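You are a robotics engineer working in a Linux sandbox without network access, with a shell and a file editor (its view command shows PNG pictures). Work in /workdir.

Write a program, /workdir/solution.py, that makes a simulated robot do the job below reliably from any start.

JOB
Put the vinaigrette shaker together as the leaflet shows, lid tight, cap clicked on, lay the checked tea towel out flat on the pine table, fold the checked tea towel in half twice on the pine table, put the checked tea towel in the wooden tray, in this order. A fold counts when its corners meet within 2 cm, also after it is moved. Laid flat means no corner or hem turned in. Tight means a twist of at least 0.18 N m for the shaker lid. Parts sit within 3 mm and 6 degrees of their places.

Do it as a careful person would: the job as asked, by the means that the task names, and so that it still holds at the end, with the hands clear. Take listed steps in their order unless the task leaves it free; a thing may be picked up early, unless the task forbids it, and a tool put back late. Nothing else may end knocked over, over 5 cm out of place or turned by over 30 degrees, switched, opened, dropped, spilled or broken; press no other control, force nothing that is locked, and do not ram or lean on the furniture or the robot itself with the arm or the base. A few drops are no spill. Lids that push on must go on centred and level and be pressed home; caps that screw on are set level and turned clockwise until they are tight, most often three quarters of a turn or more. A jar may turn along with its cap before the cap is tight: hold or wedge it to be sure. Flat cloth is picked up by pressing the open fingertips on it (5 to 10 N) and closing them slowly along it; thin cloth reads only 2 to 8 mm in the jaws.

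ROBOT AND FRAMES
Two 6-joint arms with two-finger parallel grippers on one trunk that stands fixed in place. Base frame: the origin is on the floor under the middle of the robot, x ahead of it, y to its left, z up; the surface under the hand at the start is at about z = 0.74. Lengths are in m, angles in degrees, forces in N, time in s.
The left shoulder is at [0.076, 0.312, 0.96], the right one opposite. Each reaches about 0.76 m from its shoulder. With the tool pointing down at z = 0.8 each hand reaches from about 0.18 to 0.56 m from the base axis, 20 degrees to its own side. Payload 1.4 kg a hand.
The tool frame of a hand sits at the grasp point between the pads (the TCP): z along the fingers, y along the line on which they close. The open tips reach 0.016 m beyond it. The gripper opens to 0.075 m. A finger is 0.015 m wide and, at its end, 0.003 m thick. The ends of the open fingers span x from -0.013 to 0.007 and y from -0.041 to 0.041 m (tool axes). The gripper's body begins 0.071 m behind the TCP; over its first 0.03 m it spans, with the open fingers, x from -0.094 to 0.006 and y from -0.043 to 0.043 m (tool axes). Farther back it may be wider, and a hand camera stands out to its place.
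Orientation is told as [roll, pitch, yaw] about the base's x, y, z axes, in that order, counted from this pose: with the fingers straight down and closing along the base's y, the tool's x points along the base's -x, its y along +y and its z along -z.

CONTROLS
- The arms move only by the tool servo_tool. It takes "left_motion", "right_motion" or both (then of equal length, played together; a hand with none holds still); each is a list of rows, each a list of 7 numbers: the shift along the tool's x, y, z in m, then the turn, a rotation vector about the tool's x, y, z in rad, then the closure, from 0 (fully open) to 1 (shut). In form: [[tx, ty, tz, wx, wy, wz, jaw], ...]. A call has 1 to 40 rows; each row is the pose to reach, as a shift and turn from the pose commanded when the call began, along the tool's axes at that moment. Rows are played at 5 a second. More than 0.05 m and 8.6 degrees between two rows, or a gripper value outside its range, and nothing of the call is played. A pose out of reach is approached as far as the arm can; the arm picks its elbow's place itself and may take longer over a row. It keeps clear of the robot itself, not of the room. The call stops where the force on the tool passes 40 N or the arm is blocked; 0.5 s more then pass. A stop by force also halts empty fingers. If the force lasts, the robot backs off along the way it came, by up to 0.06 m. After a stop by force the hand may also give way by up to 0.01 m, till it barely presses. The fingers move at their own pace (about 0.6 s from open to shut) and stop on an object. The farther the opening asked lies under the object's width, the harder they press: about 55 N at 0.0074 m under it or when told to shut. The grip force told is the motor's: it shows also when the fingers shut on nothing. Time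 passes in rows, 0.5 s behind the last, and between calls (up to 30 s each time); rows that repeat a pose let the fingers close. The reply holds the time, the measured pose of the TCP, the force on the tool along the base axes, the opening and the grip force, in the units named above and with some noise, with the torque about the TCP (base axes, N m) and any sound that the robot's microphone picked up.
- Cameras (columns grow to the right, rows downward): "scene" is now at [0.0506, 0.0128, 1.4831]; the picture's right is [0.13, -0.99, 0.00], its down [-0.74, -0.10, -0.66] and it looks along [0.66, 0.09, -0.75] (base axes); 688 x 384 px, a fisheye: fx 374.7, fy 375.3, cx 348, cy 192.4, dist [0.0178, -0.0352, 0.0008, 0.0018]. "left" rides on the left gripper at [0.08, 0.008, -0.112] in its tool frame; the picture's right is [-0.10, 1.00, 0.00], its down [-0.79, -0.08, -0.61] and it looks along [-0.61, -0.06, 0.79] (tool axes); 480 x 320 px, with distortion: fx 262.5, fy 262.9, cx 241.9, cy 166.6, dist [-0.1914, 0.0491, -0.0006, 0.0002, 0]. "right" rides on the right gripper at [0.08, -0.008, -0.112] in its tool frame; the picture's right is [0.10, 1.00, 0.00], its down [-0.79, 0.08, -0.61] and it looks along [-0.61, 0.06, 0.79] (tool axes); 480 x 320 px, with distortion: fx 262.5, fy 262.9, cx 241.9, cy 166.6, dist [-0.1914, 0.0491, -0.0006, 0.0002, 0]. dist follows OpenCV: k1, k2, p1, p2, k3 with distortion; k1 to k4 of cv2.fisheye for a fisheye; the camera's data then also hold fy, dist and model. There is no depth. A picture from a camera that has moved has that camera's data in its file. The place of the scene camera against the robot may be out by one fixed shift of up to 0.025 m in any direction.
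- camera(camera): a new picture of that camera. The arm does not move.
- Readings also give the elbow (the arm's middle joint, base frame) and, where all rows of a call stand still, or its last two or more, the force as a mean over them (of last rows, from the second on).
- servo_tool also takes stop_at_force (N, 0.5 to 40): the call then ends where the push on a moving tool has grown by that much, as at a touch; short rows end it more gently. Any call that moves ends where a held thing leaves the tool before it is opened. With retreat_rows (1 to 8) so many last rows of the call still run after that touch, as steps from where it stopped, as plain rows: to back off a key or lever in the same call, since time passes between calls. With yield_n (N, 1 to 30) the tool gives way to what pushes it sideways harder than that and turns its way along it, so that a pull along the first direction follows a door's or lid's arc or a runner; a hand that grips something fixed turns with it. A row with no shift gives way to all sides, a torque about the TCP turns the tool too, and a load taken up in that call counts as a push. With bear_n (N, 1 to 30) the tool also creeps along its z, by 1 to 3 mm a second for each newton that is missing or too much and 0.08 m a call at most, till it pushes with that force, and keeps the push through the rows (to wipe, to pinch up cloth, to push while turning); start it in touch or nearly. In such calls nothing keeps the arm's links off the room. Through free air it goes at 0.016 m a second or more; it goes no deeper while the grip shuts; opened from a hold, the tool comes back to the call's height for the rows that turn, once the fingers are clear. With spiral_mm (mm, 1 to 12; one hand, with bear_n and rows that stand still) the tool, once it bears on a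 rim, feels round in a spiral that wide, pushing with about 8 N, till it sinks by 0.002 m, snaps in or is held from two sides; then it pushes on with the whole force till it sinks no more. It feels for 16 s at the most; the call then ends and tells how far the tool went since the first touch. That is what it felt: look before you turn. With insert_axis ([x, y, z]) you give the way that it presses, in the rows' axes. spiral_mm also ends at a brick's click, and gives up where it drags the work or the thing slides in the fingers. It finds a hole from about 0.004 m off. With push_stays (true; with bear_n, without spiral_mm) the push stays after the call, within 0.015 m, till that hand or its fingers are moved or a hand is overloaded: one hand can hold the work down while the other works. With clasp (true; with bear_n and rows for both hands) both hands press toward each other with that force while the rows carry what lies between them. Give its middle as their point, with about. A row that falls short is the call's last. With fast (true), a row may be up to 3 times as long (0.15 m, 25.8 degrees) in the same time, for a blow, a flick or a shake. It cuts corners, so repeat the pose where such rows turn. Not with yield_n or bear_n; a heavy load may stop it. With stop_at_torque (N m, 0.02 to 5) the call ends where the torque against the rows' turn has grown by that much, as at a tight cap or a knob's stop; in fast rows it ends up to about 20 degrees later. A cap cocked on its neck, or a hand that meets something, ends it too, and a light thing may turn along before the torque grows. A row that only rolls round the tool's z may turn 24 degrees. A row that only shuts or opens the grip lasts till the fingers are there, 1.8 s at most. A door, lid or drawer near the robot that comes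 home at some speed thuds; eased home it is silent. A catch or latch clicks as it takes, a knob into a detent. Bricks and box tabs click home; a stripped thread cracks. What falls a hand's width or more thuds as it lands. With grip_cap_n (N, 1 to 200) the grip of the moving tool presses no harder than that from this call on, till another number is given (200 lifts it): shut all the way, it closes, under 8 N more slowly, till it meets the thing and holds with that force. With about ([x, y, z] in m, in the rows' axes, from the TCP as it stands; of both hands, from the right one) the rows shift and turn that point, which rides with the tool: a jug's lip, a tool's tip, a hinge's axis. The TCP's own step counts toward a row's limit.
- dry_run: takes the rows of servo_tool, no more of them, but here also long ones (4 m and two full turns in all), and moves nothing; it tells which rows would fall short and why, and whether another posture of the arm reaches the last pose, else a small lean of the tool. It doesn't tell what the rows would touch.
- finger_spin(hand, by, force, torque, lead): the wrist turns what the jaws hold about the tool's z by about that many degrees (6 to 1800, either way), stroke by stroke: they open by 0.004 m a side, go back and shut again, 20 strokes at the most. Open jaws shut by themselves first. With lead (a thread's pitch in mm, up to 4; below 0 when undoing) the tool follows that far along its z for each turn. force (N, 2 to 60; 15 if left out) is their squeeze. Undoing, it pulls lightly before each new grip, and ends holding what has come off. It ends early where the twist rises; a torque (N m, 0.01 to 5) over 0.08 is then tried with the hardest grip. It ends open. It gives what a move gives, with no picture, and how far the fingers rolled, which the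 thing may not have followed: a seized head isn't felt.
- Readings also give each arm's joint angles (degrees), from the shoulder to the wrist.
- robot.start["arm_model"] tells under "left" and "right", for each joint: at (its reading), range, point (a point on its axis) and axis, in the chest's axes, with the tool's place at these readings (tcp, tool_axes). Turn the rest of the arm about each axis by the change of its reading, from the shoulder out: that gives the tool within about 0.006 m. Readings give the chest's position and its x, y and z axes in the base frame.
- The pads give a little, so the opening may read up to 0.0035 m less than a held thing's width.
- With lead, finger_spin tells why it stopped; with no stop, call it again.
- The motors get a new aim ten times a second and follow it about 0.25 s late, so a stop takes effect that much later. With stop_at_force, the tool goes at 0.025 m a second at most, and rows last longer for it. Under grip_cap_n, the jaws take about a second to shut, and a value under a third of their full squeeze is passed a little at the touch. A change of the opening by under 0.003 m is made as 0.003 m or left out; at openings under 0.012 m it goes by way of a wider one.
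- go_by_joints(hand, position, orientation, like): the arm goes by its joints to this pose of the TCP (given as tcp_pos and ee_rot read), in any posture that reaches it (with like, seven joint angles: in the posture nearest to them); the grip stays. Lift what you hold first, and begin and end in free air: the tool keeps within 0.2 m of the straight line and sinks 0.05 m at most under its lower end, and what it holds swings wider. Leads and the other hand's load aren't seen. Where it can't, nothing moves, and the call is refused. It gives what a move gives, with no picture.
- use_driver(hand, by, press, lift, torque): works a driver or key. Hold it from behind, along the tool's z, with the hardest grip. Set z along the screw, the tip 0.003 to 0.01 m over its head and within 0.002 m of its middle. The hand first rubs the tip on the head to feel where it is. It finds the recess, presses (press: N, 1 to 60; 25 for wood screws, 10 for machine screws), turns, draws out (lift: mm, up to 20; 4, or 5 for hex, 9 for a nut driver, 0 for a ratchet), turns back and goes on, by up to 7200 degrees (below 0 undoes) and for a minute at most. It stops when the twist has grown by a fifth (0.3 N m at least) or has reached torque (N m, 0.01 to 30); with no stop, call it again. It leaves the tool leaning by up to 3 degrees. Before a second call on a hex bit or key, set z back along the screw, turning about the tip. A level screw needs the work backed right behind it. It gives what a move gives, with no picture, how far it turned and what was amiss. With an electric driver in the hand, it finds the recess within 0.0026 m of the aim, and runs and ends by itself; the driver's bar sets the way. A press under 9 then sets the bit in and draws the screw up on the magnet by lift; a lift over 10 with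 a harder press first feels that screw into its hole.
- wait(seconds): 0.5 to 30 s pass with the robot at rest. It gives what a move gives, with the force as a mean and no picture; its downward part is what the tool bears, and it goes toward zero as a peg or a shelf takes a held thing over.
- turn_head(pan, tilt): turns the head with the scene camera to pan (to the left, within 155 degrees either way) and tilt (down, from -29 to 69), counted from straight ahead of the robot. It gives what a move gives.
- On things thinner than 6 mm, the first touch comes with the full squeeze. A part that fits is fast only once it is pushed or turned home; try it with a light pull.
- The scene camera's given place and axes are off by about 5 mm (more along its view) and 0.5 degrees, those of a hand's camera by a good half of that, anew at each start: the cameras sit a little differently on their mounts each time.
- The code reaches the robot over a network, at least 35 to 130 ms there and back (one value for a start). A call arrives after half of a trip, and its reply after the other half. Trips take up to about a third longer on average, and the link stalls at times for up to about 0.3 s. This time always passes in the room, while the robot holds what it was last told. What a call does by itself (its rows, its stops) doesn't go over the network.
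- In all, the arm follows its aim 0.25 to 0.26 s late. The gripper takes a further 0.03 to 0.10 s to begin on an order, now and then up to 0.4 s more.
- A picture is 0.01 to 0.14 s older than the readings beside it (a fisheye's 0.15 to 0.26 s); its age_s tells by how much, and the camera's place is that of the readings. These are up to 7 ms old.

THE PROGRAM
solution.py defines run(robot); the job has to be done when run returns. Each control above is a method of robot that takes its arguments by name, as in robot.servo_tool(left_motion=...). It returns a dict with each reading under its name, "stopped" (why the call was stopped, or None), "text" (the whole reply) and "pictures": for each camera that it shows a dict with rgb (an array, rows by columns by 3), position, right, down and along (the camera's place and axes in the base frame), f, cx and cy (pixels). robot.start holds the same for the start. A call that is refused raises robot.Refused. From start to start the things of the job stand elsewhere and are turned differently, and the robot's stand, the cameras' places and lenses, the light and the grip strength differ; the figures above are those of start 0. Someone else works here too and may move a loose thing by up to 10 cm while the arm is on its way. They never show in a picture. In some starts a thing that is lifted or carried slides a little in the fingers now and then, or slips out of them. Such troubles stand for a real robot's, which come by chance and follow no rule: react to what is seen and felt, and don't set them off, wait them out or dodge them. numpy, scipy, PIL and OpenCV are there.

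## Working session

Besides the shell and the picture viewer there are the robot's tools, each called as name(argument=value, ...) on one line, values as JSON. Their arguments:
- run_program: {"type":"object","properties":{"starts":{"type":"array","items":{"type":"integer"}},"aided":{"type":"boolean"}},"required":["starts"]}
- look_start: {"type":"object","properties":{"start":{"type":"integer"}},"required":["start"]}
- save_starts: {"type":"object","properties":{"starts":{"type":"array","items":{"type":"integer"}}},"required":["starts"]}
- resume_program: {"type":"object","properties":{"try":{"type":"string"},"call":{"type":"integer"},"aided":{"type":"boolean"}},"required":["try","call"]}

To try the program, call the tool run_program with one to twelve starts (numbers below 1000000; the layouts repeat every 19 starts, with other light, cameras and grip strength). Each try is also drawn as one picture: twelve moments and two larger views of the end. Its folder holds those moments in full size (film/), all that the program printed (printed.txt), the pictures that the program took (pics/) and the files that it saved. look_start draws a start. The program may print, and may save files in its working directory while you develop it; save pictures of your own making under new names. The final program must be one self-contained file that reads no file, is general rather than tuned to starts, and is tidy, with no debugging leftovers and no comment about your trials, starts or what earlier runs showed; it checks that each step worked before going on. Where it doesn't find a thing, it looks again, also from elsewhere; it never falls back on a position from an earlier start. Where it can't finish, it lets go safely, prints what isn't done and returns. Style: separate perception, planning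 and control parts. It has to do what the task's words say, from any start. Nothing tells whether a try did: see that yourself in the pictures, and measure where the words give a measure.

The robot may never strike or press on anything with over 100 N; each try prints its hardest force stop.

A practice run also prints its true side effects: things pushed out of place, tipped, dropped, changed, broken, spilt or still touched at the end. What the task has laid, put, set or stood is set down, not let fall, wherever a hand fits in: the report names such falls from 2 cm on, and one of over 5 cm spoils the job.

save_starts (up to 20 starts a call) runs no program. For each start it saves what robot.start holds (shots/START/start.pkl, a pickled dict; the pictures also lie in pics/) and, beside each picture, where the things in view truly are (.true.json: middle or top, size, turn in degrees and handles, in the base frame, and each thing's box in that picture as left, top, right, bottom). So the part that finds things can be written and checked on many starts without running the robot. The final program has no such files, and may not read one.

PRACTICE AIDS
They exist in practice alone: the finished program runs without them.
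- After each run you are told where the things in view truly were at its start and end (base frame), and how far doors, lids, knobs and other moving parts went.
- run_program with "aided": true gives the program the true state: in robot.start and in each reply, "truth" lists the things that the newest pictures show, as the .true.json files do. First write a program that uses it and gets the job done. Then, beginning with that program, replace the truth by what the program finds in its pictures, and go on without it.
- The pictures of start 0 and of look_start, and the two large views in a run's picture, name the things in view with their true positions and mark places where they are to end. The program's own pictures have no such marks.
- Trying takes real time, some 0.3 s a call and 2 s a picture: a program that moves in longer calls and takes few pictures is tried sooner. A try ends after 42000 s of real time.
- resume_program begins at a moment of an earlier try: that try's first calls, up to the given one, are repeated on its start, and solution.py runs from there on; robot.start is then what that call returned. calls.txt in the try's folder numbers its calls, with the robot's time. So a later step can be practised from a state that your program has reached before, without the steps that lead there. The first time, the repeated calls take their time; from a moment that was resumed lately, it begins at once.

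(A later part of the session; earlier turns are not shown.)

```bash
cd /workdir/dev; cat src/32_cloth_planning.py; cat mk.sh; cat dbg.py
```

```text
TIPS = vec(-0.001, 0, 0.016)
USUAL_TOWEL, NEAREST_HEM = (0.35, 0.49), 0.225
PRESS_DEPTH = 0.025


def plan_spread(layout):
    """Where the towel is to lie, with a long hem toward the robot: off the tray, and off the board if it can be."""
    options, paper = [], cKDTree(WORKTOP.points(0)[layout.leaflet][:, :2])
    tray, board = (slab.outline(0.02)[0] for slab in (layout.tray, layout.board))
    for y, yaw in itertools.product(np.arange(-0.25, 0.1, 0.005), range(-6, 7, 2)):
        spread = Slab(vec(NEAREST_HEM + 0.005 + USUAL_TOWEL[0] / 2, y), yaw, USUAL_TOWEL)
        wants = (3 * (0.03 - spread.distance(tray).min()), 0.025 - spread.distance(board).min(),
                 0.06 - paper.query(spread.outline(0.03)[0])[0].min())
        options.append((np.square(np.maximum(wants, 0)).sum() + (yaw / 300) ** 2 + (y / 30) ** 2, spread))
    return best(options)


def room_beyond(layout, spread):
    """How far from the middle of its place, away from the robot, the towel may hang without touching the leaflet."""
    paper = (WORKTOP.points(0)[layout.leaflet][:, :2] - spread.centre) @ spread.axes.T
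    ahead = paper[abs(paper[:, 1]) < spread.size[1] / 2 + 0.02, 0]
    return min(ahead.min(initial=1.0) - 0.015, 0.615 - spread.centre[0])


def lane(layout):
    """Between which values of y the pine is bare, from the tray to the board."""
    return layout.tray.corners()[:, 1].max(), layout.board.corners()[:, 1].min()


def tips_at(point, axes):
    """The tool's pose in which the fingertips stand on a point."""
    return Pose(point - axes @ TIPS + UP * 0.007 * abs(axes[2, 0]), axes)


def yaw_of(pose):
    """The yaw that a tool would have if it were swung to point down."""
    return bearing(-(rotation_between(pose.R[:, 2], -UP) @ pose.R[:, 0]))


def lean_of(pose):
    return unit(at_height(pose.R[:, 2], 0)) * angle_between(pose.R[:, 2], -UP)


@dataclass
class Station:
    """Where a hand that carries cloth is to have its fingertips, and its yaw.

    `lean` is the level vector, in degrees, along which it would like to point its fingers.
    """
    point: np.ndarray
    yaw: float
    lean: np.ndarray

    def toward(self, other, share):
        return Station(*(a + (b - a) * share for a, b in zip(vars(self).values(), vars(other).values())))

    @property
    def fingers(self):
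        return rotation(np.cross(self.lean, UP)) @ -UP


UPRIGHT = np.zeros(3)


def station_of(arm):
    """The station of an arm's target. The yaw is counted on from the arm's outward bearing."""
    pose, out = arm.target, arm.outward(arm.target.p)
    return Station(pose.to_base(TIPS), out + wrap(yaw_of(pose) - out), lean_of(pose))


@dataclass
class Grip:
    """How a hand took the cloth: its station, the bearing from there into the cloth, and how high the table read."""
    taken: Station
    inward: float
    sag: float

    def station(self, point, inward, lean=UPRIGHT):
        """The station at a point in which the cloth leaves the fingers as it did, but at the bearing `inward`."""
        turn = wrap(inward - self.inward)
        return Station(point + UP * self.sag, self.taken.yaw + turn, rotation(UP * turn) @ self.taken.lean + lean)


def subdivided(ways):
    """The ways, {arm: [Station]}, from where the arms are and in short steps that they take together."""
    ways = {arm: [station_of(arm)] + way for arm, way in ways.items()}
    counts = np.max([[math.ceil(max(norm(b.point - a.point) / 0.04, abs(b.yaw - a.yaw) / 15, 0.5))
                      for a, b in zip(way, way[1:])] for way in ways.values()], axis=0)
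    return {arm: [a.toward(b, k / count) for a, b, count in zip(way, way[1:], counts) for k in range(1, count + 1)]
            for arm, way in ways.items()}


def strain(arms, postures, stations):
    """How much {arm: joint angles} miss {arm: Station} and crowd the robot itself, as residuals."""
    residuals, postures = [], {arm: postures.get(arm, arm.goal) for arm in arms}
    for arm, station in stations.items():
        pose = arm.chain.true_pose(postures[arm], arm.errors)
        body, wrist = pose.to_base(BODY_CORNERS), pose.to_base(Chain.WRIST) - arm.chain.base
        residuals += [(pose.to_base(TIPS) - station.point) / 0.0002, wrap(yaw_of(pose) - station.yaw) / 2,
                      (pose.R[:, 2] - station.fingers) / 0.4, max(0.06 - wrist @ heading(postures[arm][0]), 0) / 0.004,
                      np.maximum(10 - np.minimum(postures[arm] - Chain.LOW, Chain.HIGH - postures[arm]), 0) / 1.5,
                      np.maximum(0.012 - body_gaps(arm.chain.balls(postures[arm])), 0) / 0.002,
                      np.maximum(0.012 - np.minimum(platform_gaps(body), body[:, 2] - TABLE - TRAY_HEIGHT), 0) / 0.002]
    return vec(*residuals, np.maximum(0.036 - arm_gaps(postures), 0) / 0.004)


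def plan_carry(arms, ways):
    """The poses along {arm: [Station]}. The hands lean as far as reach and the room between them call for."""
    tracks, routes, count = subdivided(ways), {arm: [] for arm in ways}, len(ways)
    low, high = np.tile(Chain.LOW + 2, count), np.tile(Chain.HIGH - 2, count)
    joints = np.clip(vec(*(arm.goal for arm in tracks)), low + 0.1, high - 0.1)
    for stations in zip(*tracks.values()):
        stations, last = dict(zip(tracks, stations)), joints
        joints = least_squares(lambda q: vec(strain(arms, dict(zip(tracks, q.reshape(-1, 6))), stations), (q - last) / 40),
                               last, bounds=(low, high), x_scale=10, ftol=1e-3, max_nfev=25).x
        for (arm, station), q in zip(stations.items(), joints.reshape(-1, 6)):
            routes[arm].append(arm.chain.true_pose(q, arm.errors))
            if norm(routes[arm][-1].to_base(TIPS) - station.point) > 0.03:
                raise Trouble(f"the {arm.name} arm does not reach {np.round(station.point, 2)}")
    return routes


def footing(layout, point, margin=0.008):
    """The point on the table, or on the board where that lies within a margin."""
    return at_height(point, TABLE + BOARD_HEIGHT * (layout.board.distance(point) < margin))


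def plan_pinch(arms, arm, point, yaws, room, gap):
    """A pose with both fingertips level on a point, at one of the yaws, a list of (cost, yaw); or None."""
    options, point = [], footing(room.layout, point)
    for (cost, yaw), pitch in itertools.product(yaws, (0, 8, -8, 16, -16, 24, -24, 32, -32, 40, -40)):
        pose = tips_at(point, tool_axes(yaw, pitch))
        cost += abs(pitch) / 16 + awkwardness(arm, pose, room, gap, sink=PRESS_DEPTH)
        if cost < math.inf:
            spare = min(arm_gap(arms, {arm: each}) for each in (pose, pose.raised(0.04)))
            options.append((cost + 8 * max(1 - spare / 0.04, 0) if spare > 0.005 else math.inf, pose))
    return best(options)


def astride(corner, facing=None):
    """The yaws at which the fingers stand on either side of a corner; by choice with the camera
    over the cloth if `facing` is true, and on the other side if it is false."""
    inward = bearing(corner.inward)
    return [(abs(turn) / 12 + 6 * (facing is not None and facing != (side == 180)), inward + side + turn)
            for side in (0, 180) for turn in (0, 15, -15, 30, -30, 45, -45)]


def first_corners(cloth):
    """Where to take a heap, in the order of how likely each place is one of the towel's own corners."""
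    if not len(cloth.contour):
        return []
    corners = sorted(cloth.corners, key=lambda corner: (not corner.sound, corner.angle > 105, abs(corner.angle - 90) if corner.sound else -corner.tip[0]))
    tips = [replace(tip, inward=heading(way + 180)) for way in (0, -90, 90, 180) if (tip := cloth.tip_toward(heading(way)))]
    lies_ahead = np.ptp(cloth.contour[:, 0]) > np.ptp(cloth.contour[:, 1])
    return [corner for corner in corners if corner.sound] + tips[:int(lies_ahead)] + corners + tips


def upper_half(cloth, left, right):
    """Which half lies on top when the towel trails toward the robot, doubled between corners at these two points.

    It is the one whose stripes show in the middle: 1 if its corner lies to the left, -1 to the right, 0 if unsure.
    """
    way = bearing(left - right)
    checks = (cloth.checks - (left + right)[:2] / 2) @ np.array([heading(way)[:2], heading(way + 90)[:2]]).T
    checks = checks[(abs(checks[:, 0]) < 0.13) & (checks[:, 1] < 0.08)]
    pairs = cKDTree(checks).query_pairs(1.3 * CHECK, output_type="ndarray")
    slants = np.angle((checks[pairs[:, 1]] - checks[pairs[:, 0]]) @ (1, 1j), deg=True) % 180
    families = [slants[abs(slants - middle) < 30] for middle in (45, 135)]
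    if min(map(len, families)) < 4:
        return 0
    skew = 180 - sum(map(np.median, families))
    trace("upper", skew)  #DBG
    return int(np.sign(skew)) if abs(skew) > 4 else 0


def third_corner(cloth, held, upper):
    """The corner of the upper half when the towel is doubled between two hands at {arm: point}.

    Returns the arm that a short hem joins to it, and the corner; None if it does not show.
    """
    options = []
    for corner, (arm, other) in itertools.product(cloth.corners, itertools.permutations(held)):
        if arm.side != -upper and 0.38 < norm(corner.tip - held[other]) < 0.49 and 0.18 < norm(corner.tip - held[arm]) < 0.36:
            run = len(cloth.run_to(corner).points)
            trace("third", arm.name, round(corner.angle), corner.sound, run, near_truth(corner.tip, 0.03))  #DBG
            options.append((-run if run >= (4 if upper else 18) else math.inf, (arm, corner)))
    return best(options)


def plan_landing(arms, arm, station, onward, room):
    """The station, leant so that both fingertips stand level on the table and can go on by a shift."""
    pose = plan_pinch(arms, arm, station.point + onward, [(abs(turn) / 8, station.yaw + turn) for turn in (0, 15, -15, 30, -30)], room, 0.05)
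    if pose is None:
        return station
    return Station(station.point, station.yaw + wrap(yaw_of(pose) - station.yaw), lean_of(pose))


def plan_setting_down(layout, stations):
    """The ways on which hands at {arm: Station} draw a towel to the middle of the bare pine."""
    middle, points = np.mean(lane(layout)), [station.point for station in stations.values()]
    half = min(norm(points[0] - points[-1]) / 2, 0.2)
    asides = (half, half) if len(points) > 1 else (-0.08, 0.1)
    return {arm: [replace(station, point=at_height(station.point, max(station.point[2], TABLE + 0.12)))]
            + [Station(vec(x, middle + arm.side * aside, TABLE + height), np.clip(station.yaw, -70, 70), UPRIGHT)
               for x, aside, height in zip((0.34, 0.46), asides, (0.3, 0.08))] for arm, station in stations.items()}


@dataclass
class Ridge:
    """Where a hand gathers a sheet along its edge: at a spot counted from the middle, and `inset` in from there at the
    bearing `inward` from the sheet's axis. The fingers point `pitch` degrees, give or take `leeway`, into the cloth."""
    spot: np.ndarray
    inward: float
    inset: float = 0.012
    pitch: float = 0
    leeway: float = 22


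def plan_ridge(arm, point, inward, room, gap, pitch, leeway):
    """A pose that gathers the cloth along a hem, with the fingers pointing about `pitch` into the cloth; or None."""
    poses = [(lean * side, tips_at(footing(room.layout, point), tool_axes(inward + 90 - 90 * side, lean)))
             for side in (1, -1) for lean in range(-42, 43, 3)]
    return best((((lean - pitch) / leeway) ** 2 + 0.5 * awkwardness(arm, pose, room, gap, sink=PRESS_DEPTH), pose) for lean, pose in poses)


def plan_stroke(arms, arm, corner, room, gap):
    """The poses of fingertips that start on the cloth and turn a raised corner outward and down; or None."""
    yaws = [(abs(turn) / 45, arm.outward(corner.tip) + turn) for turn in range(-90, 91, 15)]
    for last in (0.012, 0.02):
        end = corner.tip + corner.inward * last
        if pose := plan_pinch(arms, arm, end, yaws, room, gap):
            arc = (0.06, 0), (0.058, 0.005), (0.046, 0.006), (0.037, 0.014), (0.027, 0.018), (last + 0.005, 0.014), (last, 0.007), (last, 0)
            return [pose.shifted(footing(room.layout, corner.tip + corner.inward * inside, 0.02 if height else 0.008)
                                 - footing(room.layout, end) + UP * height) for inside, height in arc]
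    return None


def plan_view(arms, arm, point, room, way=-UP):
    """The pose from which a hand's camera sees a point over its fingertips, as nearly along `way` as it can; or None."""
    ray, options = arm.mount.R @ unit(vec(0, -0.33, 1)), []
    for slant, spin in itertools.product(range(-20, 51, 10), range(0, 360, 15)):
        sight = rotation(np.cross(heading(arm.outward(point)), UP) * slant) @ way
        axes = rotation(sight * spin) @ rotation_between(ray, sight)
        pose = Pose(point - 0.21 * sight - axes @ arm.mount.p, axes)
        cost = abs(slant) / 4 + awkwardness(arm, pose, room, WIDEST, 0.02)
        if cost < math.inf and arm_gap(arms, {arm: pose}) > 0.03:
            options.append((cost, pose))
    return best(options)


def giving_way(arms, holder, other, poses):
    """The pose in which a hand keeps its fingertips where they are and leaves the other arm room for its poses."""
    stations, postures = {holder: station_of(holder)}, [other.joints_for(pose) for pose in poses]
    fit = least_squares(lambda q: vec(*(strain(arms, {holder: q, other: posture}, stations) for posture in postures)),
                        np.clip(holder.goal, Chain.LOW + 2.1, Chain.HIGH - 2.1), bounds=(Chain.LOW + 2, Chain.HIGH - 2),
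                        x_scale=10, ftol=1e-3, max_nfev=40)
    return holder.chain.true_pose(fit.x, holder.errors)


def rolled(pose, angle):
    """The pose, tipped about its fingertips so that one finger comes down and the other goes up."""
    return pose.turned(rotation(unit(np.cross(pose.R[:, 1], UP)) * angle), pose.to_base(TIPS))


def draping(height, tension):
    """How far short of its end a hand is that holds cloth at this height, with the weight of `tension` pulling it back."""
    hanging = math.sqrt(height * height + 2 * height * tension)
    return hanging - tension * math.asinh(hanging / tension)


def laying(drop, drag, doubt=0.02, floor=0.008, grip=0.4):
    """The (distance from the end, height) stations of hands that lay out cloth which hangs `drop` below them.

    They glide in at a shallow angle, so that the table draws the hem out instead of turning it under,
    and then go `drag` farther than the cloth is long, so that it stays taut.
    """
    glide = [(-4 * doubt - 0.005, drop + doubt), (-4 * doubt, drop + doubt - 0.01), (0, drop - doubt - 0.01)]
    stations = [(ahead - drop - drag, height) for ahead, height in glide]
    for height in np.arange(drop - doubt - 0.035, floor + 0.017, -0.025):
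        ahead = -drag * math.sqrt(height / drop) - draping(height, grip * (drop - height))
        stations.append((max(ahead, stations[-1][0]), height))
    return stations + [(0, floor)]
#!/bin/bash
# mk.sh LIB CLASS 'body' RUN:CHECKPOINT...
cd /workdir/dev; cat $1 > /tmp/x.py; printf 'def body(robot):\n    job=resume(robot,%s); rig=job.rig; L,R=rig.arms\n    %s\n' "$2" "$3" >> /tmp/x.py; shift 3; python3 build.py /tmp/x.py "$@"

import pickle, time, zlib, base64, traceback
np.set_printoptions(precision=3, suppress=True, linewidth=200)
LOG = {'calls': [], 'views': [], 'lines': [], 'states': {}, 'data': []}
TRUTH = {}
CALL0 = [0]
def ncall(): return CALL0[0] + len(LOG['calls'])
def trace(*a, level=1):
    s = f'[{ncall()}] ' + ' '.join(f'{x:.4g}' if isinstance(x, (float, np.floating)) else str(x).replace('np.float64', '') for x in a)
    LOG['lines'].append(s)
    if level == 0: print(s)
    if level == 2 and a[0] != 'settle': LOG['lines'].pop()
def trace_view(v): v.call = ncall(); v.truth = dict(TRUTH); LOG['views'].append(v)
def keep(name, *a): LOG['data'].append((ncall(), name, a))
KNOWN = {h + x for h in ('left', 'right') for x in ['_tcp_pos', '_ee_rot', '_force', '_torque', '_opening', '_grip_force', '_joint angles', '_elbow', '_mean force', " joints allow a turn about the tool's z of"]} | {'time', 'chest position', 'chest axes', 'head pan, tilt'}
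class Spy:
    def __init__(s, robot):
        s.robot = robot; s.start = robot.start; s.Refused = robot.Refused; s.note(robot.start); s.t0 = time.time()
    def note(s, r):
        for t in r.get('truth') or []: TRUTH[t['name']] = t
    def __getattr__(s, name):
        def f(**a):
            r = getattr(s.robot, name)(**a); s.note(r)
            LOG['calls'].append((name, a, {k: v for k, v in r.items() if k != 'pictures'}))
            extra = [l for l in r['text'].split('\n') if l.split(':')[0] not in KNOWN and not l.startswith('stops so far')]
            if extra and name != 'camera': trace('   >', ' | '.join(extra)[:300])
            return r
        return f
def plain(o):
    if isinstance(o, Kind): return ("@kind", o.name)
    if isinstance(o, (Pose, View, Slab, Arm, Chain)) or hasattr(o, '__dataclass_fields__') or type(o).__name__ in ('Scene', 'World', 'Layout'):
        return ('@', type(o).__name__, {k: plain(v) for k, v in o.__dict__.items()})
    if isinstance(o, dict): return {plain(k) if isinstance(k, Kind) else k: plain(v) for k, v in o.items()}
    if isinstance(o, list): return [plain(v) for v in o]
    if isinstance(o, tuple): return tuple(plain(v) for v in o)
    return o
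def unplain(o):
    if isinstance(o, tuple) and len(o) == 2 and isinstance(o[0], str) and o[0] == "@kind": return KINDS[o[1]]
    if isinstance(o, tuple) and len(o) == 3 and isinstance(o[0], str) and o[0] == '@':
        x = object.__new__(globals()[o[1]]); x.__dict__.update({k: unplain(v) for k, v in o[2].items()}); return x
    if isinstance(o, dict): return {unplain(k): unplain(v) for k, v in o.items()}
    if isinstance(o, list): return [unplain(v) for v in o]
    if isinstance(o, tuple): return tuple(unplain(v) for v in o)
    return o
def checkpoint(name, rig, extra=None):
    LOG['states'][name] = (ncall(), pickle.dumps(plain((rig.arms, rig.scene_error, extra)))); trace('checkpoint', name)
def restore(robot, blob):
    n, s = pickle.loads(zlib.decompress(base64.b64decode(blob))); CALL0[0] = LOG['call0'] = n
    rig = object.__new__(Rig); rig.robot = robot; rig.sounds = []
    rig.arms, rig.scene_error, extra = unplain(pickle.loads(s)); rig.left, rig.right = rig.arms; RIG[0] = rig
    return rig, extra
def save_log(robot):
    open('trace.txt', 'w').write('\n'.join(LOG['lines']) + '\n')
    views, LOG['views'] = LOG['views'], []
    for k in range(0, len(views), 40): pickle.dump(plain(views[k:k + 40]), open(f'views{k // 40:03}.pkl', 'wb'))
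    pickle.dump(plain(LOG), open('log.pkl', 'wb')); print('real', round(time.time() - robot.t0), 'calls', ncall())
def debug_run(robot, body):
    robot = Spy(robot)
    try: body(robot)
    except Exception: trace(traceback.format_exc()[-350:], level=0)
    finally: save_log(robot)
def load_log(name, views=True):
    import glob
    log = unplain(pickle.load(open(f'/workdir/runs/{name}/log.pkl', 'rb')))
    for f in sorted(glob.glob(f'/workdir/runs/{name}/views*.pkl')) * views: log['views'] += unplain(pickle.load(open(f, 'rb')))
    return log

TNAMES = {'shaker': 'shaker lid', 'bottle with the strainer': 'strainer insert', 'bottle': 'vinaigrette shaker', 'strainer': 'strainer insert', 'lid': 'shaker lid', 'cap': 'spout cap'}
def verdict(part):
    t = TRUTH.get(TNAMES[part.kind.name])
    return '' if not t else f"err {(((part.at(0.122) if part.kind is SHAKER else part.at(0.119) if part.kind is OPEN_SHAKER else part.middle) - t['centre']) * 1000).round(1)} t{part.tilt:.0f}/{t['tilt']}"
def truths(*names):
    return ' '.join(f"{n}{TRUTH[TNAMES[n]]['centre']}t{TRUTH[TNAMES[n]]['tilt']}y{TRUTH[TNAMES[n]]['yaw']:.0f}" for n in names or list(TNAMES)[2:] if TNAMES[n] in TRUTH)
KINDS = {k.name: k for k in (BOTTLE, STRAINER, LID, CAP, SHAKER, OPEN_SHAKER)}
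def towel_truth(corner=None):
    t = TRUTH.get('checked tea towel')
    if not t: return ''
    c = np.array(t['own_corners'])
    if corner is None: return f"open {t['lies_open']} top {t['top_z']} " + ' '.join(str(x) for x in c)
    k = norm((c - corner.tip)[:, :2]).argmin()
    return f'c{k} err {((corner.tip - c[k]) * 1000).round(0)}'
def towel_held(arm):
    RIG[0].look(arm); t = TRUTH.get('checked tea towel')
    if not t: return ''
    d = np.array(t['own_corners']) - arm.pose.to_base(TIPS); k = norm(d).argmin()
    return f'holds c{k} at {(d[k] * 1000).round(0)}'
RIG = [None]
def C(): return np.array(TRUTH['checked tea towel']['own_corners']) if 'checked tea towel' in TRUTH else np.zeros((4,3))
def mm(v): return (np.asarray(v)*1000).round(0).astype(int).tolist()
def near_truth(p,r=0.06): return {k:mm(d) for k,d in enumerate(C()-p) if norm(d)<r}
def gaps():
    c=C(); t=TRUTH.get('checked tea towel',{}); return 'c1-c0',mm(c[1]-c[0]),'c2-c3',mm(c[2]-c[3]),'c3-c0',mm(c[3]-c[0]),'max',round(1000*norm(c[:,None]-c).max()),round(1000*norm((c[:,None]-c)[...,:2]).max()),'open',t.get('lies_open'),'top',t.get('top_z')
def spy(name,*arms):
    for a in arms or [None]: RIG[0].look(a)
    trace(name,mm(C()-(0,0,TABLE)),[(mm(a.pose.to_base(TIPS)-a.target.to_base(TIPS)),near_truth(a.pose.to_base(TIPS),0.08)) for a in arms if a])
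def sides():
    c=C(); return 'sides',mm(norm(c-np.roll(c,-1,0))),'diag',mm(norm(c[:2]-c[2:])),'open',TRUTH.get('checked tea towel',{}).get('lies_open'),'top',TRUTH.get('checked tea towel',{}).get('top_z')
def uv(way):
    c=C(); k=np.argmax(c[:,2]); return 'uv',mm((c-c[k])@np.array([heading(way),heading(way+90)]).T),'z',mm(c[:,2]-TABLE),'max',mm(norm(c[:,None]-c).max())
PARTS=[{}]
def mark(name,job): checkpoint(name,job.rig,(job.layout,PARTS[0],{a.name:g for a,g in job.grips.items()}))
def resume(robot,cls):
    rig,(layout,parts,*extra)=restore(robot,BLOBS[min(BLOBS,key=lambda t:abs(t-robot.start['time']))]); PARTS[0]=parts; job=cls(rig,layout,parts.values())
    if extra and isinstance(extra[0],dict): job.grips={getattr(rig,n):g for n,g in extra[0].items()}
    return job
def other(job,cls): return cls(job.rig,job.layout,PARTS[0].values())
```

```bash
cd /workdir/dev; cat src/26_cloth.py; cat y3.py; tail -5 ../solution.py
```

```text
CLOTH = Grid((0.15, 0.72), (-0.76, 0.5), 0.002)
CLOTH_LEVEL = TABLE + 0.002
CHECK = 0.04


@dataclass
class Corner:
    """A corner of the cloth's outline: its tip, its bisector and the angle between its sides.

    It is `sound` if it lies flat and the stripes run along its sides, so that it is one of the towel's own.
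    """
    tip: np.ndarray
    inward: np.ndarray
    angle: float = 180
    sound: bool = False


def contour_of(mask, grid):
    """The outline of a mask, anticlockwise, with a point every millimetre."""
    contours, _ = cv2.findContours(mask.astype(np.uint8), cv2.RETR_EXTERNAL, cv2.CHAIN_APPROX_NONE)
    if not contours or cv2.contourArea(max(contours, key=len)) * grid.cell ** 2 < 4e-4:
        return np.zeros((0, 2))
    points = ndimage.gaussian_filter1d(grid.place(max(contours, key=len)[:, 0, ::-1]), 1.2, axis=0, mode="wrap")
    points = np.vstack([points, points[:1]])
    marks = np.r_[0, np.cumsum(norm(np.diff(points, axis=0)))]
    points = np.array([np.interp(np.arange(0, marks[-1], 0.001), marks, column) for column in points.T]).T
    return points if cross2(points, np.roll(points, -1, 0)).sum() > 0 else points[::-1]


def line_through(points):
    """A point on the line that fits the points best, and its direction from first to last."""
    way = np.linalg.svd(points - points.mean(0), full_matrices=False)[2][0]
    return points.mean(0), way * np.sign(way @ (points[-1] - points[0]))


def corners_of(contour, reach=35, bluntest=130):
    """The jutting corners of a contour, judged by `reach` millimetres of each side."""
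    if len(contour) < 3 * reach:
        return []
    back, ahead = (unit(np.roll(contour, shift, 0) - contour) for shift in (reach, -reach))
    angles = np.degrees(np.arctan2(cross2(ahead, back), (ahead * back).sum(1))) % 360
    corners = []
    for index in np.flatnonzero((angles == ndimage.minimum_filter1d(angles, reach + 1, mode="wrap")) & (angles < bluntest)):
        (a, u), (b, v) = (line_through(contour.take(index + way * np.arange(6, reach + 1), 0, mode="wrap"))
                          for way in (1, -1))
        tip = a + u * cross2(b - a, v) / max(cross2(u, v), 1e-6)
        if norm(tip - contour[index]) > 0.008:
            tip, u, v = contour[index], ahead[index], back[index]
        corners.append(Corner(vec(tip, TABLE), vec(unit(u + v), 0), angle_between(u, v)))
    return corners


def checks_in(red, mask, grid):
    """The middles of the red squares in which the towel's stripes cross."""
    red = ndimage.gaussian_filter(red, 0.0028 / grid.cell)
    peaks = np.argwhere((red == ndimage.maximum_filter(red, round(0.016 / grid.cell) | 1)) & mask & (red > 0.2))
    peaks = peaks[((peaks > 0) & (peaks < np.array(red.shape) - 1)).all(1)]
    if not len(peaks):
        return np.zeros((0, 2))
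    peaks = peaks[red[tuple(peaks.T)] > 0.62 * np.percentile(red[tuple(peaks.T)], 80)]
    middle = red[tuple(peaks.T)]
    sides = np.array([[red[tuple((peaks + way * step).T)] for step in np.eye(2, dtype=int)] for way in (-1, 1)])
    return grid.place(peaks + ((sides[1] - sides[0]) / np.maximum(4 * middle - 2 * sides.sum(0), 1e-6)).T)


class Weave:
    """A run of checks that belong to one unbroken piece of the cloth, grown from one of them.

    `weft` holds their places on the cloth itself and `points` those on the table.
    """

    def __init__(self, checks, seed, yaw, slack=0.007):
        self.weft, self.points = np.zeros((0, 2)), np.zeros((0, 2))
        if not len(checks):
            return
        tree, self.axes = cKDTree(checks), np.array([heading(yaw)[:2], heading(yaw + 90)[:2]])
        taken = {(0, 0): tree.query(seed[:2])[1]}
        while len(taken) > len(self.points):
            self.weft, self.points = CHECK * np.array(list(taken)), checks[list(taken.values())]
            for cell in sorted({(i + a, j + b) for i, j in taken for a, b in ((1, 0), (-1, 0), (0, 1), (0, -1))} - set(taken)):
                miss, index = tree.query(self.place(CHECK * vec(cell)))
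                if miss < slack and index not in taken.values():
                    taken[cell] = index

    def _near(self, spot):
        """The affine map from the cloth to the table that holds about a spot on the cloth."""
        offsets = self.weft - spot
        weights = 1 / (1 + (norm(offsets) / 0.05) ** 4)
        design = np.c_[offsets, np.ones(len(offsets))]
        stiff = np.diag([1, 1, 0]) * 2e-4 * weights.max()
        return np.linalg.solve(design.T * weights @ design + stiff,
                               design.T * weights @ self.points + stiff[:, :2] @ self.axes)

    def place(self, spot):
        """Where a spot of the cloth lies on the table."""
        return self._near(spot)[2]

    def spot(self, place):
        """Which spot of the cloth lies at a place on the table."""
        spot = self.weft[np.argmin(norm(self.points - place[:2]))]
        for _ in range(2):
            local = self._near(spot)
            spot = spot + np.linalg.solve(local[:2].T, place[:2] - local[2])
        return spot


class Cloth:
    """The towel as one view shows it, taken to lie on the table."""

    def __init__(self, view, layout, grid=CLOTH):
        colours = Colours(view)
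        self.grid, self.mask = grid, layout.towel(view, grid)
        self.contour = contour_of(self.mask, grid)
        self.area = self.mask.sum() * grid.cell ** 2
        self.checks = checks_in(view.from_above(colours.red, grid, CLOTH_LEVEL), self.mask, grid)
        shown = view.from_above((~colours.dark).astype(np.float32), grid) > 0.9
        shown[[0, -1]] = shown[:, [0, -1]] = False
        self.shown = grown(shown, -round(0.006 / grid.cell))
        self.corners = [replace(corner, sound=self._sound(corner)) for corner in corners_of(self.contour) if self.shows(corner.tip[None])[0]]

    def _sound(self, corner):
        near, yaw = self.checks[norm(self.checks - (corner.tip + corner.inward * 0.045)[:2]) < 0.065], bearing(corner.inward) + 45
        return (abs(corner.angle - 92) < 25 and len(Weave(near, corner.tip + corner.inward * 0.035, yaw).points) > 3
                and abs(weave_yaw(near, yaw) - yaw) < 14)

    def run_to(self, corner):
        """The unbroken run of checks that ends at a corner."""
        return Weave(self.checks, corner.tip + corner.inward * 0.035, bearing(corner.inward) + 45)

    def shows(self, points):
        """Which of the points are in the picture and not behind a gripper."""
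        return ndimage.map_coordinates(self.shown, self.grid.cells(points).T, order=0)

    def corner_near(self, guess, within):
        """The corner that is most like an expected one, or None."""
        return best((norm(corner.tip - guess.tip) + angle_between(corner.inward, guess.inward) / 3000, corner)
                    for corner in self.corners
                    if norm(corner.tip - guess.tip) < within and angle_between(corner.inward, guess.inward) < 60)

    def edge_offset(self, start, along, outward, span, within=0.02):
        """How far the outline lies outward of an expected edge, over a span of its length; or None."""
        offsets = self.contour - start[:2]
        course = unit(np.roll(self.contour, -5, 0) - np.roll(self.contour, 5, 0))
        on_edge = (abs(offsets @ along[:2] - np.mean(span)) < np.ptp(span) / 2) & (abs(offsets @ outward[:2]) < within)
        on_edge &= (cross2(outward, course) > 0.85) & self.shows(self.contour)
        return np.median(offsets[on_edge] @ outward[:2]) if on_edge.sum() > 8 else None

    def tip_toward(self, way, near=None, within=1.0):
        """The part of the outline that juts out farthest this way, or None."""
        points = self.contour if near is None else self.contour[norm(self.contour - near[:2]) < within]
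        if not len(points):
            return None
        tip = vec(points[np.argmax(points @ way[:2])], TABLE)
        cells = self.grid.points(TABLE)[self.mask]
        return Corner(tip, unit(cells[norm(cells - tip) < 0.035].mean(0) - tip))

    def corner_toward(self, way, near=None, within=1.0):
        """The corner that points this way; failing that the outline's blunt tip; or None."""
        tip = self.tip_toward(way, near, within)
        return tip and (self.corner_near(Corner(tip.tip, -way), 0.03) or tip)

    def top(self):
        """The largest run of checks, which is that of the layer on top."""
        weaves, seeds = [Weave(self.checks[:0], None, 0)], self.checks
        while len(seeds) > 3 and len(weaves) < 9:
            seed = seeds[np.argmin(norm(seeds - seeds.mean(0)))]
            weaves.append(Weave(self.checks, seed, weave_yaw(self.checks[norm(self.checks - seed) < 0.065], 0), 0.005))
            seeds = seeds[cKDTree(weaves[-1].points).query(seeds)[0] > 0]
        return max(weaves, key=lambda weave: len(weave.points))


def weave_yaw(checks, about):
    """The bearing of the stripes that run nearest to the bearing `about`."""
    pairs = cKDTree(checks).query_pairs(1.15 * CHECK, output_type="ndarray")
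    steps = (checks[pairs[:, 1]] - checks[pairs[:, 0]]) @ (1, 1j)
    return about + wrap(np.angle((steps ** 4).sum(), deg=True) / 4 - about, 90)


class Sheet:
    """Cloth that lies as a rectangle, open or folded, measured on the weave of its top layer."""

    def __init__(self, cloth, yaw):
        if len(cloth.checks) < 9:
            raise Trouble("the towel's checks do not show")
        self.cloth, self.yaw = cloth, weave_yaw(cloth.checks, yaw)
        self.weave = Weave(cloth.checks, cloth.checks.mean(0), self.yaw)
        rim = np.array([self.weave.spot(point) for point in cloth.contour[::3]])
        low, high = np.percentile(rim, (4, 96), axis=0)
        shares = (2 * rim - low - high) / (high - low)
        low, high = np.array([[np.median(rim[side * shares[:, axis] >= abs(shares).max(1), axis]) for axis in (0, 1)]
                              for side in (-1, 1)])
        self.middle, self.size = (low + high) / 2, high - low
        self.rim = rim - self.middle

    def at(self, along, across):
        """Where the spot lies that is so far from the middle, along the stripes of `yaw` and to their left."""
        return vec(self.weave.place(self.middle + (along, across)), TABLE)

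    def half(self, axis):
        """Half of the sheet's true length along one of its axes."""
        end = np.eye(2)[axis] * self.size / 2
        return norm(self.at(*end) - self.at(*-end)) / 2

    def corner(self, along, across):
        """The corner that lies to these sides, 1 or -1, of the middle."""
        return Corner(self.at(*self.size / 2 * (along, across)), -heading(self.yaw + bearing((along, across))), 90, True)

    def sides(self):
        """How long the shorter of the two sides along each axis is."""
        tips = np.array([[self.corner(along, across).tip for across in (-1, 1)] for along in (-1, 1)])
        return vec(*(norm(np.diff(tips, axis=axis)).min() for axis in (0, 1)))

    def raggedness(self):
        """How far the outline falls short of the rectangle at most, at a side or at a corner."""
        corners = np.array(list(itertools.product((-0.5, 0.5), repeat=2))) * self.size
        return max(-(abs(self.rim) - self.size / 2).max(1).min(), cKDTree(self.rim).query(corners)[0].max())

    def seen_again(self, spot, cloth):
        """Where a spot, counted from the middle, lies in a closer view of the cloth; None if that view differs."""
        if len(cloth.checks) < 4:
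            return None
        misses, matches = cKDTree(cloth.checks).query(self.weave.points)
        anchor = np.argmin(norm(self.weave.points - self.at(*spot)[:2]) + 2 * misses)
        weave = Weave(cloth.checks, cloth.checks[matches[anchor]], self.yaw)
        if len(weave.points) < 4 or misses[anchor] > 0.024:
            return None
        return vec(weave.place(self.middle + spot - self.weave.weft[anchor]), TABLE)


def patch(point, reach=0.1):
    return Grid((point[0] - reach, point[0] + reach), (point[1] - reach, point[1] + reach), 0.001)
class OutOfTime(BaseException): pass
BUDGET=[900]; CYC=[0]; _mark=mark
def now(): return next((c[2]['time'] for c in LOG['calls'][::-1] if 'time' in c[2]),0)
def mark(name,job):
    _mark('abcdefghijklmnop'[CYC[0]]+name,job)
    if name.startswith('laid'):
        o=TRUTH['checked tea towel']['lies_open']
        if now()>BUDGET[0]-(0 if o>0.94 else 100 if o>0.75 else 250): raise OutOfTime
RNG=np.random.default_rng(1)
def pick(*a): return a[RNG.integers(len(a))]
ORD=[np.arange(4)]
def order():
    a=C(); ORD[0]=np.argsort((a[:,0]>a[:,0].mean())*2+(a[:,1]<a[:,1].mean()))
def rel(way):
    c=C()[ORD[0]]; return np.c_[c@np.array([heading(way),heading(way+90)]).T,c[:,2]-TABLE]
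def terse(*a): return str(a).replace(',','').replace("'",'')[1:-1]
def one(way=80):
    c=rel(way); return terse(mm((c[0]-c[1])[:2]),mm((c[2]-c[3])[:2]),'z',mm(c[:,2]))
def two(way=-35):
    c=rel(way)[[1,0,2,3]]; return terse(mm((c[1:]-c[0])[:,:2]),'z',mm(c[:,2]),'max',mm(norm(c[:,None]-c).max()))
def looks(job,tip,inward):
    with contextlib.suppress(Trouble): job.close_look(tip)
    park(job.rig)
def pats(job,S,*which):
    for w in which:
        c=S.corner(*w); arm=min(job.rig.arms,key=lambda a:norm(c.tip-a.chain.base))
        if norm(job.rig.other(arm).target.p-parking(job.rig.other(arm)).p)>0.05: park(job.rig,job.rig.other(arm))
        job.pat({arm:c})
    park(job.rig)
def lay(job,span,geo,word,show,n,pull):
    for k in range(n):
        o=dict(back=pick(15,45),drag=pick(0.0,0.02,0.05),doubt=pick(0.01,0.02),floor=pick(0.004,0.014),grip=pick(0.15,0.4,0.9))
        if k==n-1: o=dict(back=40,drag=0.025,doubt=0.015,floor=0.008,grip=0.4)
        job.lay_doubled(span,*geo,pull,**o,again=k>0); trace(word,k,*o.values(),show())
def F1(job,S):
    job.RIDGE_GAP,job.RIDGE_FORCE=pick(0.056,0.074),11; geo=job.take_across(S); pull=pick(1.5,4)
    span=job.lift_doubled(geo[0]+0.045,pull); lay(job,span,geo,'lay1',one,4,pull)
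    job.leave_crease(80,0.05); S=Sheet(job.survey(),0); trace('fold1',job.RIDGE_GAP,pull,mm(S.size),one(),level=0); mark('fold1',job)
    if pick(0,1):
        pats(job,S,(-1,1),(1,1)); S=Sheet(job.survey(),0); trace('iron1',mm(S.size),one(),level=0); mark('iron1',job)
    return S
def F2(job,S):
    job.RIDGE_GAP,job.RIDGE_FORCE=0.074,pick(12,20); o=dict(inset=pick(0.006,0.012),pitch=27); geo=job.take_again(S,**o); pull=pick(1,3)
    span=job.lift_doubled(geo[0]+0.045,pull); lay(job,span,geo,'lay2',two,4,pull); wipe=pick(0,0.05)
    job.leave_crease(-35,wipe); S=Sheet(job.survey(),-35); trace('fold2',job.RIDGE_FORCE,o['inset'],pull,wipe,mm(S.size),two(),level=0); mark('fold2',job)
    pats(job,S,(1,-1)); S=Sheet(job.survey(),-35); trace('iron2',mm(S.size),two(),level=0)
    pats(job,S,(-1,-1)); S=Sheet(job.survey(),-35); trace('pat2',mm(S.size),two(),level=0); mark('pat2',job)
    c=S.corner(-1,-1); looks(job,c.tip+c.inward*0.02,c.inward); return S
def cycle(job,*hints):
    S=job.spread(*hints); order(); mark('flat',job); trace('flat',round(now()),ORD[0][0],terse(mm(C()[:,2]-TABLE),*sides()[1:6:2]),level=0)
    S=F2(other(job,Folder),F1(other(job,Folder),S))
    return [S.corner(-1,-1)]
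def towels(job):
    hints=[]
    with contextlib.suppress(OutOfTime):
        for CYC[0] in range(12):
            try: hints=cycle(job,*hints)
            except Trouble as t:
                trace('TROUBLE',str(t)[:60],traceback.extract_tb(t.__traceback__)[3].name,level=0); hints=[]
                job.grips={a:Grip(station_of(a),0,0) for a in job.rig.arms if a.gap<0.004}; job.free_hands()
def body(robot):
    global RNG
    RNG=np.random.default_rng(int(robot.start['pictures']['scene']['rgb'].sum()))
    rig=Rig(robot); layout,views=calibrate(rig); job=ShakerJob(rig,layout,views); arm=rig.left
    for kind in sorted(job.parts,key=lambda k:not k.tall):
        if kind in job.parts and plan_spread(layout).distance(job.parts[kind].middle)<0.03+0.07*kind.tall:
            try:
                part=job.upright(kind); job.pick(kind,plan_grasp(arm,part,job.room(kind))); job.put(standing(kind,plan_stand(arm,job.room())))
            except Trouble as t: trace('clearing',t); job.free_hands()
    park(rig); PARTS[0]=job.parts; trace('cleared',now()); towels(Spreader(rig,layout,job.parts.values()))
def body(robot):
    job=resume(robot,Folder); rig=job.rig; L,R=rig.arms
    job.check_grips=lambda:0; g=W(job); lay(job,*g); out(job,g[2])

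def run(robot): debug_run(robot, body)
```

```bash
cd /workdir/dev; python3 - <<'E'
s=open('y7.py').read()
s=s.replace("st(job,'taken'); rig.look()","st(job,'taken'); mark('taken',job)")
s+='''
def lays(job,drop,crease,way,*options):
    rig=job.rig; L,R=rig.arms; span=job.lift_doubled(drop+0.045,2); g=job.grips[R]; global spy
    def spy(name):
        rig.look(R); trace(name[:4],round(norm(lean_of(R.pose))),round(norm(lean_of(L.pose))),two(way),level=0)
    for k,(lean,back,pull) in enumerate(options):
        g.taken.lean=unit(g.taken.lean)*lean
        job.lay_doubled(span,drop,crease,way,pull,back,0.04,0.015,0.012,again=k>0)
'''
open('y7.py','w').write(s)
E
./mk.sh y7.py Folder 'job.check_grips=lambda:0; g=W(job,shift=(-0.003,-0.004)); lays(job,*g,(45,0,2),(80,0,2),(15,0,2),(80,0,5)); out(job,g[2])' 109_start159:afold1; python3 dry.py y7.py Folder 'job.check_grips=lambda:0; g=W(job,shift=(-0.003,-0.004)); lays(job,*g,(45,0,2),(80,0,2),(15,0,2),(80,0,5)); out(job,g[2])' 109_start159:afold1 | tail -15
```

```text
resume 109_start159 call 269 t 692.8
[0] arch 34 34 11 u [0 0 0 0] v [0 0 0 0] slip [0 0]
[0] free 60 4 0 u [0 0 0 0] v [0 0 0 0] slip [0 0]
[0] gap 134 43.83 14 1
[0] taken 4 4 0 u [0 0 0 0] v [0 0 0 0] slip [0 0]
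[0] 0.09 4 4 0 u [0 0 0 0] v [0 0 0 0] slip [0 0]Traceback (most recent call last):
  File "/workdir/dev/dry.py", line 6, in <module>
    g=vars(sol_dev); g.update(job=job,rig=rig,L=L,R=R); exec(open(sys.argv[1]).read(),g); exec(sys.argv[3],g); print('rows',rig.rows)
                                                                                          ~~~~^^^^^^^^^^^^^^^
  File "<string>", line 1, in <module>
  File "<string>", line 30, in W
sol_dev.Trouble: lost
```

resume_program(try="109_start159", call=269, aided=true)

```text
start 159: the program ran to its end; ended at 751 s after 34 calls; force stops 0; side effects: checked towel is still touched; picture: runs/122_start159/film.png
truly, at the start (base frame, m): vinaigrette shaker middle [0.412, 0.199, 0.807], turned 68.0 degrees; strainer insert middle [0.397, 0.331, 0.754], turned -109.0 degrees; shaker lid middle [0.308, 0.271, 0.766], turned 86.0 degrees; spout cap middle [0.28, 0.192, 0.753], turned -58.0 degrees; checked tea towel middle [0.34, -0.112, 0.767], its own corners [[0.363, -0.172, 0.741], [0.219, -0.064, 0.741], [0.258, -0.163, 0.745], [0.501, -0.062, 0.741]], 16% lying open; pine table top [0.535, -0.1, 0.74], turned -90.0 degrees; linen tray top [0.331, -0.417, 0.745], turned -102.0 degrees; prep board middle [0.312, 0.282, 0.743], turned -100.0 degrees; wooden tray middle [0.331, -0.417, 0.755], turned -102.0 degrees
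truly, at the end (base frame, m): vinaigrette shaker middle [0.346, 0.449, 0.8], turned 108.0 degrees; strainer insert middle [0.397, 0.331, 0.754], turned -109.0 degrees; shaker lid middle [0.315, 0.288, 0.766], turned 83.0 degrees; spout cap middle [0.242, 0.142, 0.753], turned 121.0 degrees; checked tea towel middle [0.414, 0.009, 0.765], its own corners [[0.269, -0.1, 0.745], [0.277, -0.103, 0.741], [0.565, -0.078, 0.741], [0.559, -0.084, 0.742]], 36% lying open; pine table top [0.535, -0.1, 0.74], turned -90.0 degrees; linen tray top [0.331, -0.417, 0.745], turned -102.0 degrees; prep board middle [0.312, 0.282, 0.743], turned -100.0 degrees; wooden tray middle [0.331, -0.417, 0.755], turned -102.0 degrees; shaker leaflet middle [0.758, -0.026, 0.873], turned -87.0 degrees
[284] arch 32 34 11 u [20 21 21 21] v [1 0 -1 -1] slip [-1 0]
[289] free 60 3 -2 u [19 20 18 19] v [9 7 7 7] slip [-1 -1]
[289] gap 125 43.81 13 0
[299] taken 0 3 1 u [19 20 18 19] v [9 7 7 7] slip [-1 -1]
[302] 0.09 0 3 -2 u [34 35 32 33] v [42 40 53 55] slip [-1 -1]
[303] 5,0,2),(80,0,2),(15,0,2),(80,0,5)); out(job,g[2])
                                ~^^^^^^^^^^^^^^^^^^^^^^^^^^^
  File "solution.py", line 3224, in W
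    if abs(rel(C0[1])-C0[0])[:,0].min()<0.03 or R.opening<0.0003: raise Trouble('lost')
                                                                  ^^^^^^^^^^^^^^^^^^^^^
<run_path>.Trouble: lost

real 163 calls 303
```

```bash
cd /workdir/dev; python3 p.py 122 4 0.8 5 0
```

```text
11
```

View /workdir/view/a.png

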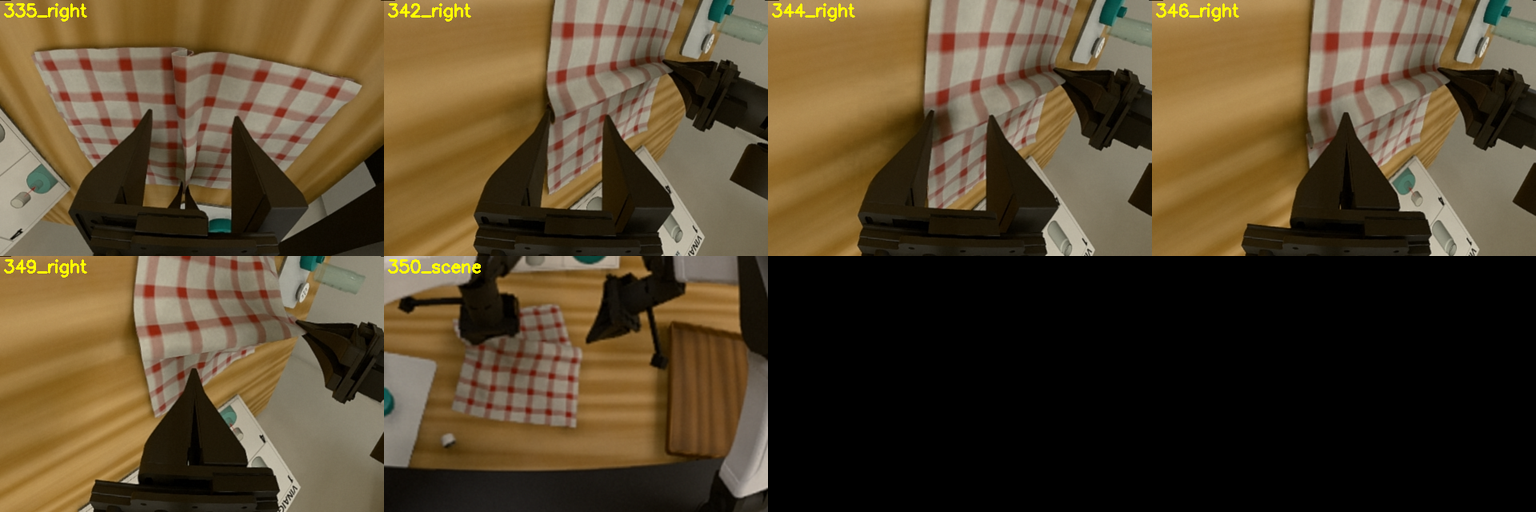

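```bash
cd /workdir/dev; python3 - <<'E'
s=open('y7.py').read()
a=s.index('def W('); b=s.index('def lay(')
s=s[:a]+'''def W(job,arch=0.052,shift=(-0.004,-0.004),depth=0.027,height=0.017,lean=45,gap=0.036):
    rig=job.rig; L,R=rig.arms; S=Sheet(job.survey(),0); a=C(); ORD[0]=np.lexsort((a[:,2],a[:,0]>a[:,0].mean())); C0[:]=rel(S.yaw),S.yaw; at=[]
    def pinch(inwards,sags):
        at.extend([fingertips(R),sags,inwards]); job.work_jaws({a:a.target for a in rig.arms},arch,rows=4); st(job,'arch')
        rig.straight({R:R.pose.raised(0.008)},pace=0.006,hold=0); rig.straight({R:R.target.raised(0.04)},pace=0.012); st(job,'free')
    job.pinch=pinch; job.RIDGE_GAP,job.RIDGE_FORCE=0.074,10; drop,crease,way=job.take_again(S,0.025,13,shift); del job.pinch
    v=heading(S.yaw+90); sag=at[1][R]-0.003; point=at_height(at[0]+v*(depth-0.025),TABLE+height+sag); axes=tool_axes(S.yaw,lean,S.yaw+90); pose=Pose(point-axes@TIPS,axes)
    back=pose.shifted(-0.03*axes[:,2]-0.01*v); rig.straight({R:back.raised(0.015)},gap=gap,hold=0); rig.straight({R:back}); rig.settle({R:back},within=0.0015,tries=3,way=axes[:,2]); rig.look(R)
    rig.follow({R:[pose.shifted(-0.01*v),pose]},pace=0.008); rig.look(R); rig.grip([R],0,rows=5,hold=3); job.grips[R]=Grip(station_of(R),S.yaw+90,sag)
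    job.pinch({L:at[2][L]},at[1]); st(job,'taken'); mark('taken',job)
    job.lift_doubled(0.09,2); st(job,0.09)
    return drop+0.018,vec(0.46,-0.03),-15
'''+s[b:]
open('y7.py','w').write(s)
E
B='g=W(job); lays(job,*g,(45,0,2),(80,0,2),(15,0,2),(80,0,5)); out(job,g[2])'; ./mk.sh y7.py Folder "$B" 109_start159:afold1; python3 dry.py y7.py Folder "$B" 109_start159:afold1 2>&1 | cut -c1-40| tail -12
```

```text
resume 109_start159 call 269 t 692.8
[0] down 41 11 [[7 1] [348 103] [343 97]
[0] hang 72 10 [[7 1] [348 103] [343 97]
  close right [ 0.172 -0.073  0.938] 0.0
[0] down 42 11 [[7 1] [348 103] [343 97]
[0] hang 15 10 [[7 1] [348 103] [343 97]
[0] down 16 11 [[7 1] [348 103] [343 97]
[0] hang 71 10 [[7 1] [348 103] [343 97]
  close right [ 0.173 -0.073  0.93 ] 0.0
[0] down 42 11 [[7 1] [348 103] [343 97]
[0] out [[7 1] [348 103] [343 97]] z [5 
[0] fold2 [364, 249] [[7 1] [348 103] [3
rows 444
```

resume_program(try="109_start159", call=269, aided=true)

```text
start 159: the program ran to its end; ended at 858 s after 64 calls; force stops 0; side effects: none; picture: runs/123_start159/film.png
truly, at the start (base frame, m): vinaigrette shaker middle [0.412, 0.199, 0.807], turned 68.0 degrees; strainer insert middle [0.397, 0.331, 0.754], turned -109.0 degrees; shaker lid middle [0.308, 0.271, 0.766], turned 86.0 degrees; spout cap middle [0.28, 0.192, 0.753], turned -58.0 degrees; checked tea towel middle [0.34, -0.112, 0.767], its own corners [[0.363, -0.172, 0.741], [0.219, -0.064, 0.741], [0.258, -0.163, 0.745], [0.501, -0.062, 0.741]], 16% lying open; pine table top [0.535, -0.1, 0.74], turned -90.0 degrees; linen tray top [0.331, -0.417, 0.745], turned -102.0 degrees; prep board middle [0.312, 0.282, 0.743], turned -100.0 degrees; wooden tray middle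 [0.331, -0.417, 0.755], turned -102.0 degrees
truly, at the end (base frame, m): vinaigrette shaker middle [0.346, 0.449, 0.8], turned 108.0 degrees; strainer insert middle [0.397, 0.331, 0.754], turned -109.0 degrees; shaker lid middle [0.315, 0.288, 0.766], turned 83.0 degrees; spout cap middle [0.458, 0.118, 0.753], turned 93.0 degrees; checked tea towel middle [0.408, 0.028, 0.752], its own corners [[0.293, -0.093, 0.744], [0.314, 0.004, 0.776], [0.352, 0.07, 0.741], [0.346, -0.123, 0.744]], 29% lying open; pine table top [0.535, -0.1, 0.74], turned -90.0 degrees; linen tray top [0.331, -0.417, 0.745], turned -102.0 degrees; wooden tray middle [0.331, -0.417, 0.755], turned -102.0 degrees; prep board middle [0.312, 0.282, 0.743], turned -100.0 degrees
[287] arch 51 50 12 u [11 11 10 10] v [0 0 0 0] slip [0 0]
[290] free 51 50 -1 u [11 11 10 10] v [0 0 0 0] slip [0 0]
[303] taken 2 3 0 u [10 9 10 8] v [16 14 17 19] slip [1 2]
[306] 0.09 2 3 -1 u [62 63 52 46] v [9 16 28 31] slip [-1 6]
[310] hang 39 9 [[3 94] [62 144] [10 35]] z [73 1 1 53] max 172
[312] down 41 9 [[-19 89] [25 145] [59 -10]] z [3 1 1 2] max 158
[314] hang 72 10 [[-5 99] [45 165] [2 30]] z [67 1 1 49] max 183
[316] down 42 9 [[-3 93] [22 170] [46 -7]] z [4 1 1 3] max 179
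[318] hang 15 9 [[2 102] [45 173] [-7 24]] z [68 1 1 63] max 191
[320] down 16 9 [[21 98] [-11 179] [66 -15]] z [4 11 1 4] max 209
[322] hang 71 9 [[-20 104] [39 177] [8 26]] z [68 1 1 53] max 193
[324] down 43 9 [[1 98] [18 170] [59 -17]] z [4 38 1 4] max 192
[328] out [[-2 100] [14 171] [59 -16]] z [3 38 1 4] max 193
[333] fold2 [215, 252] [[-5 99] [15 173] [59 -15]] z [4 36 1 4] max 193
real 599 calls 333
```

```bash
cd /workdir/dev; python3 p.py 123 5 0.65 4 0
```

```text
21
```

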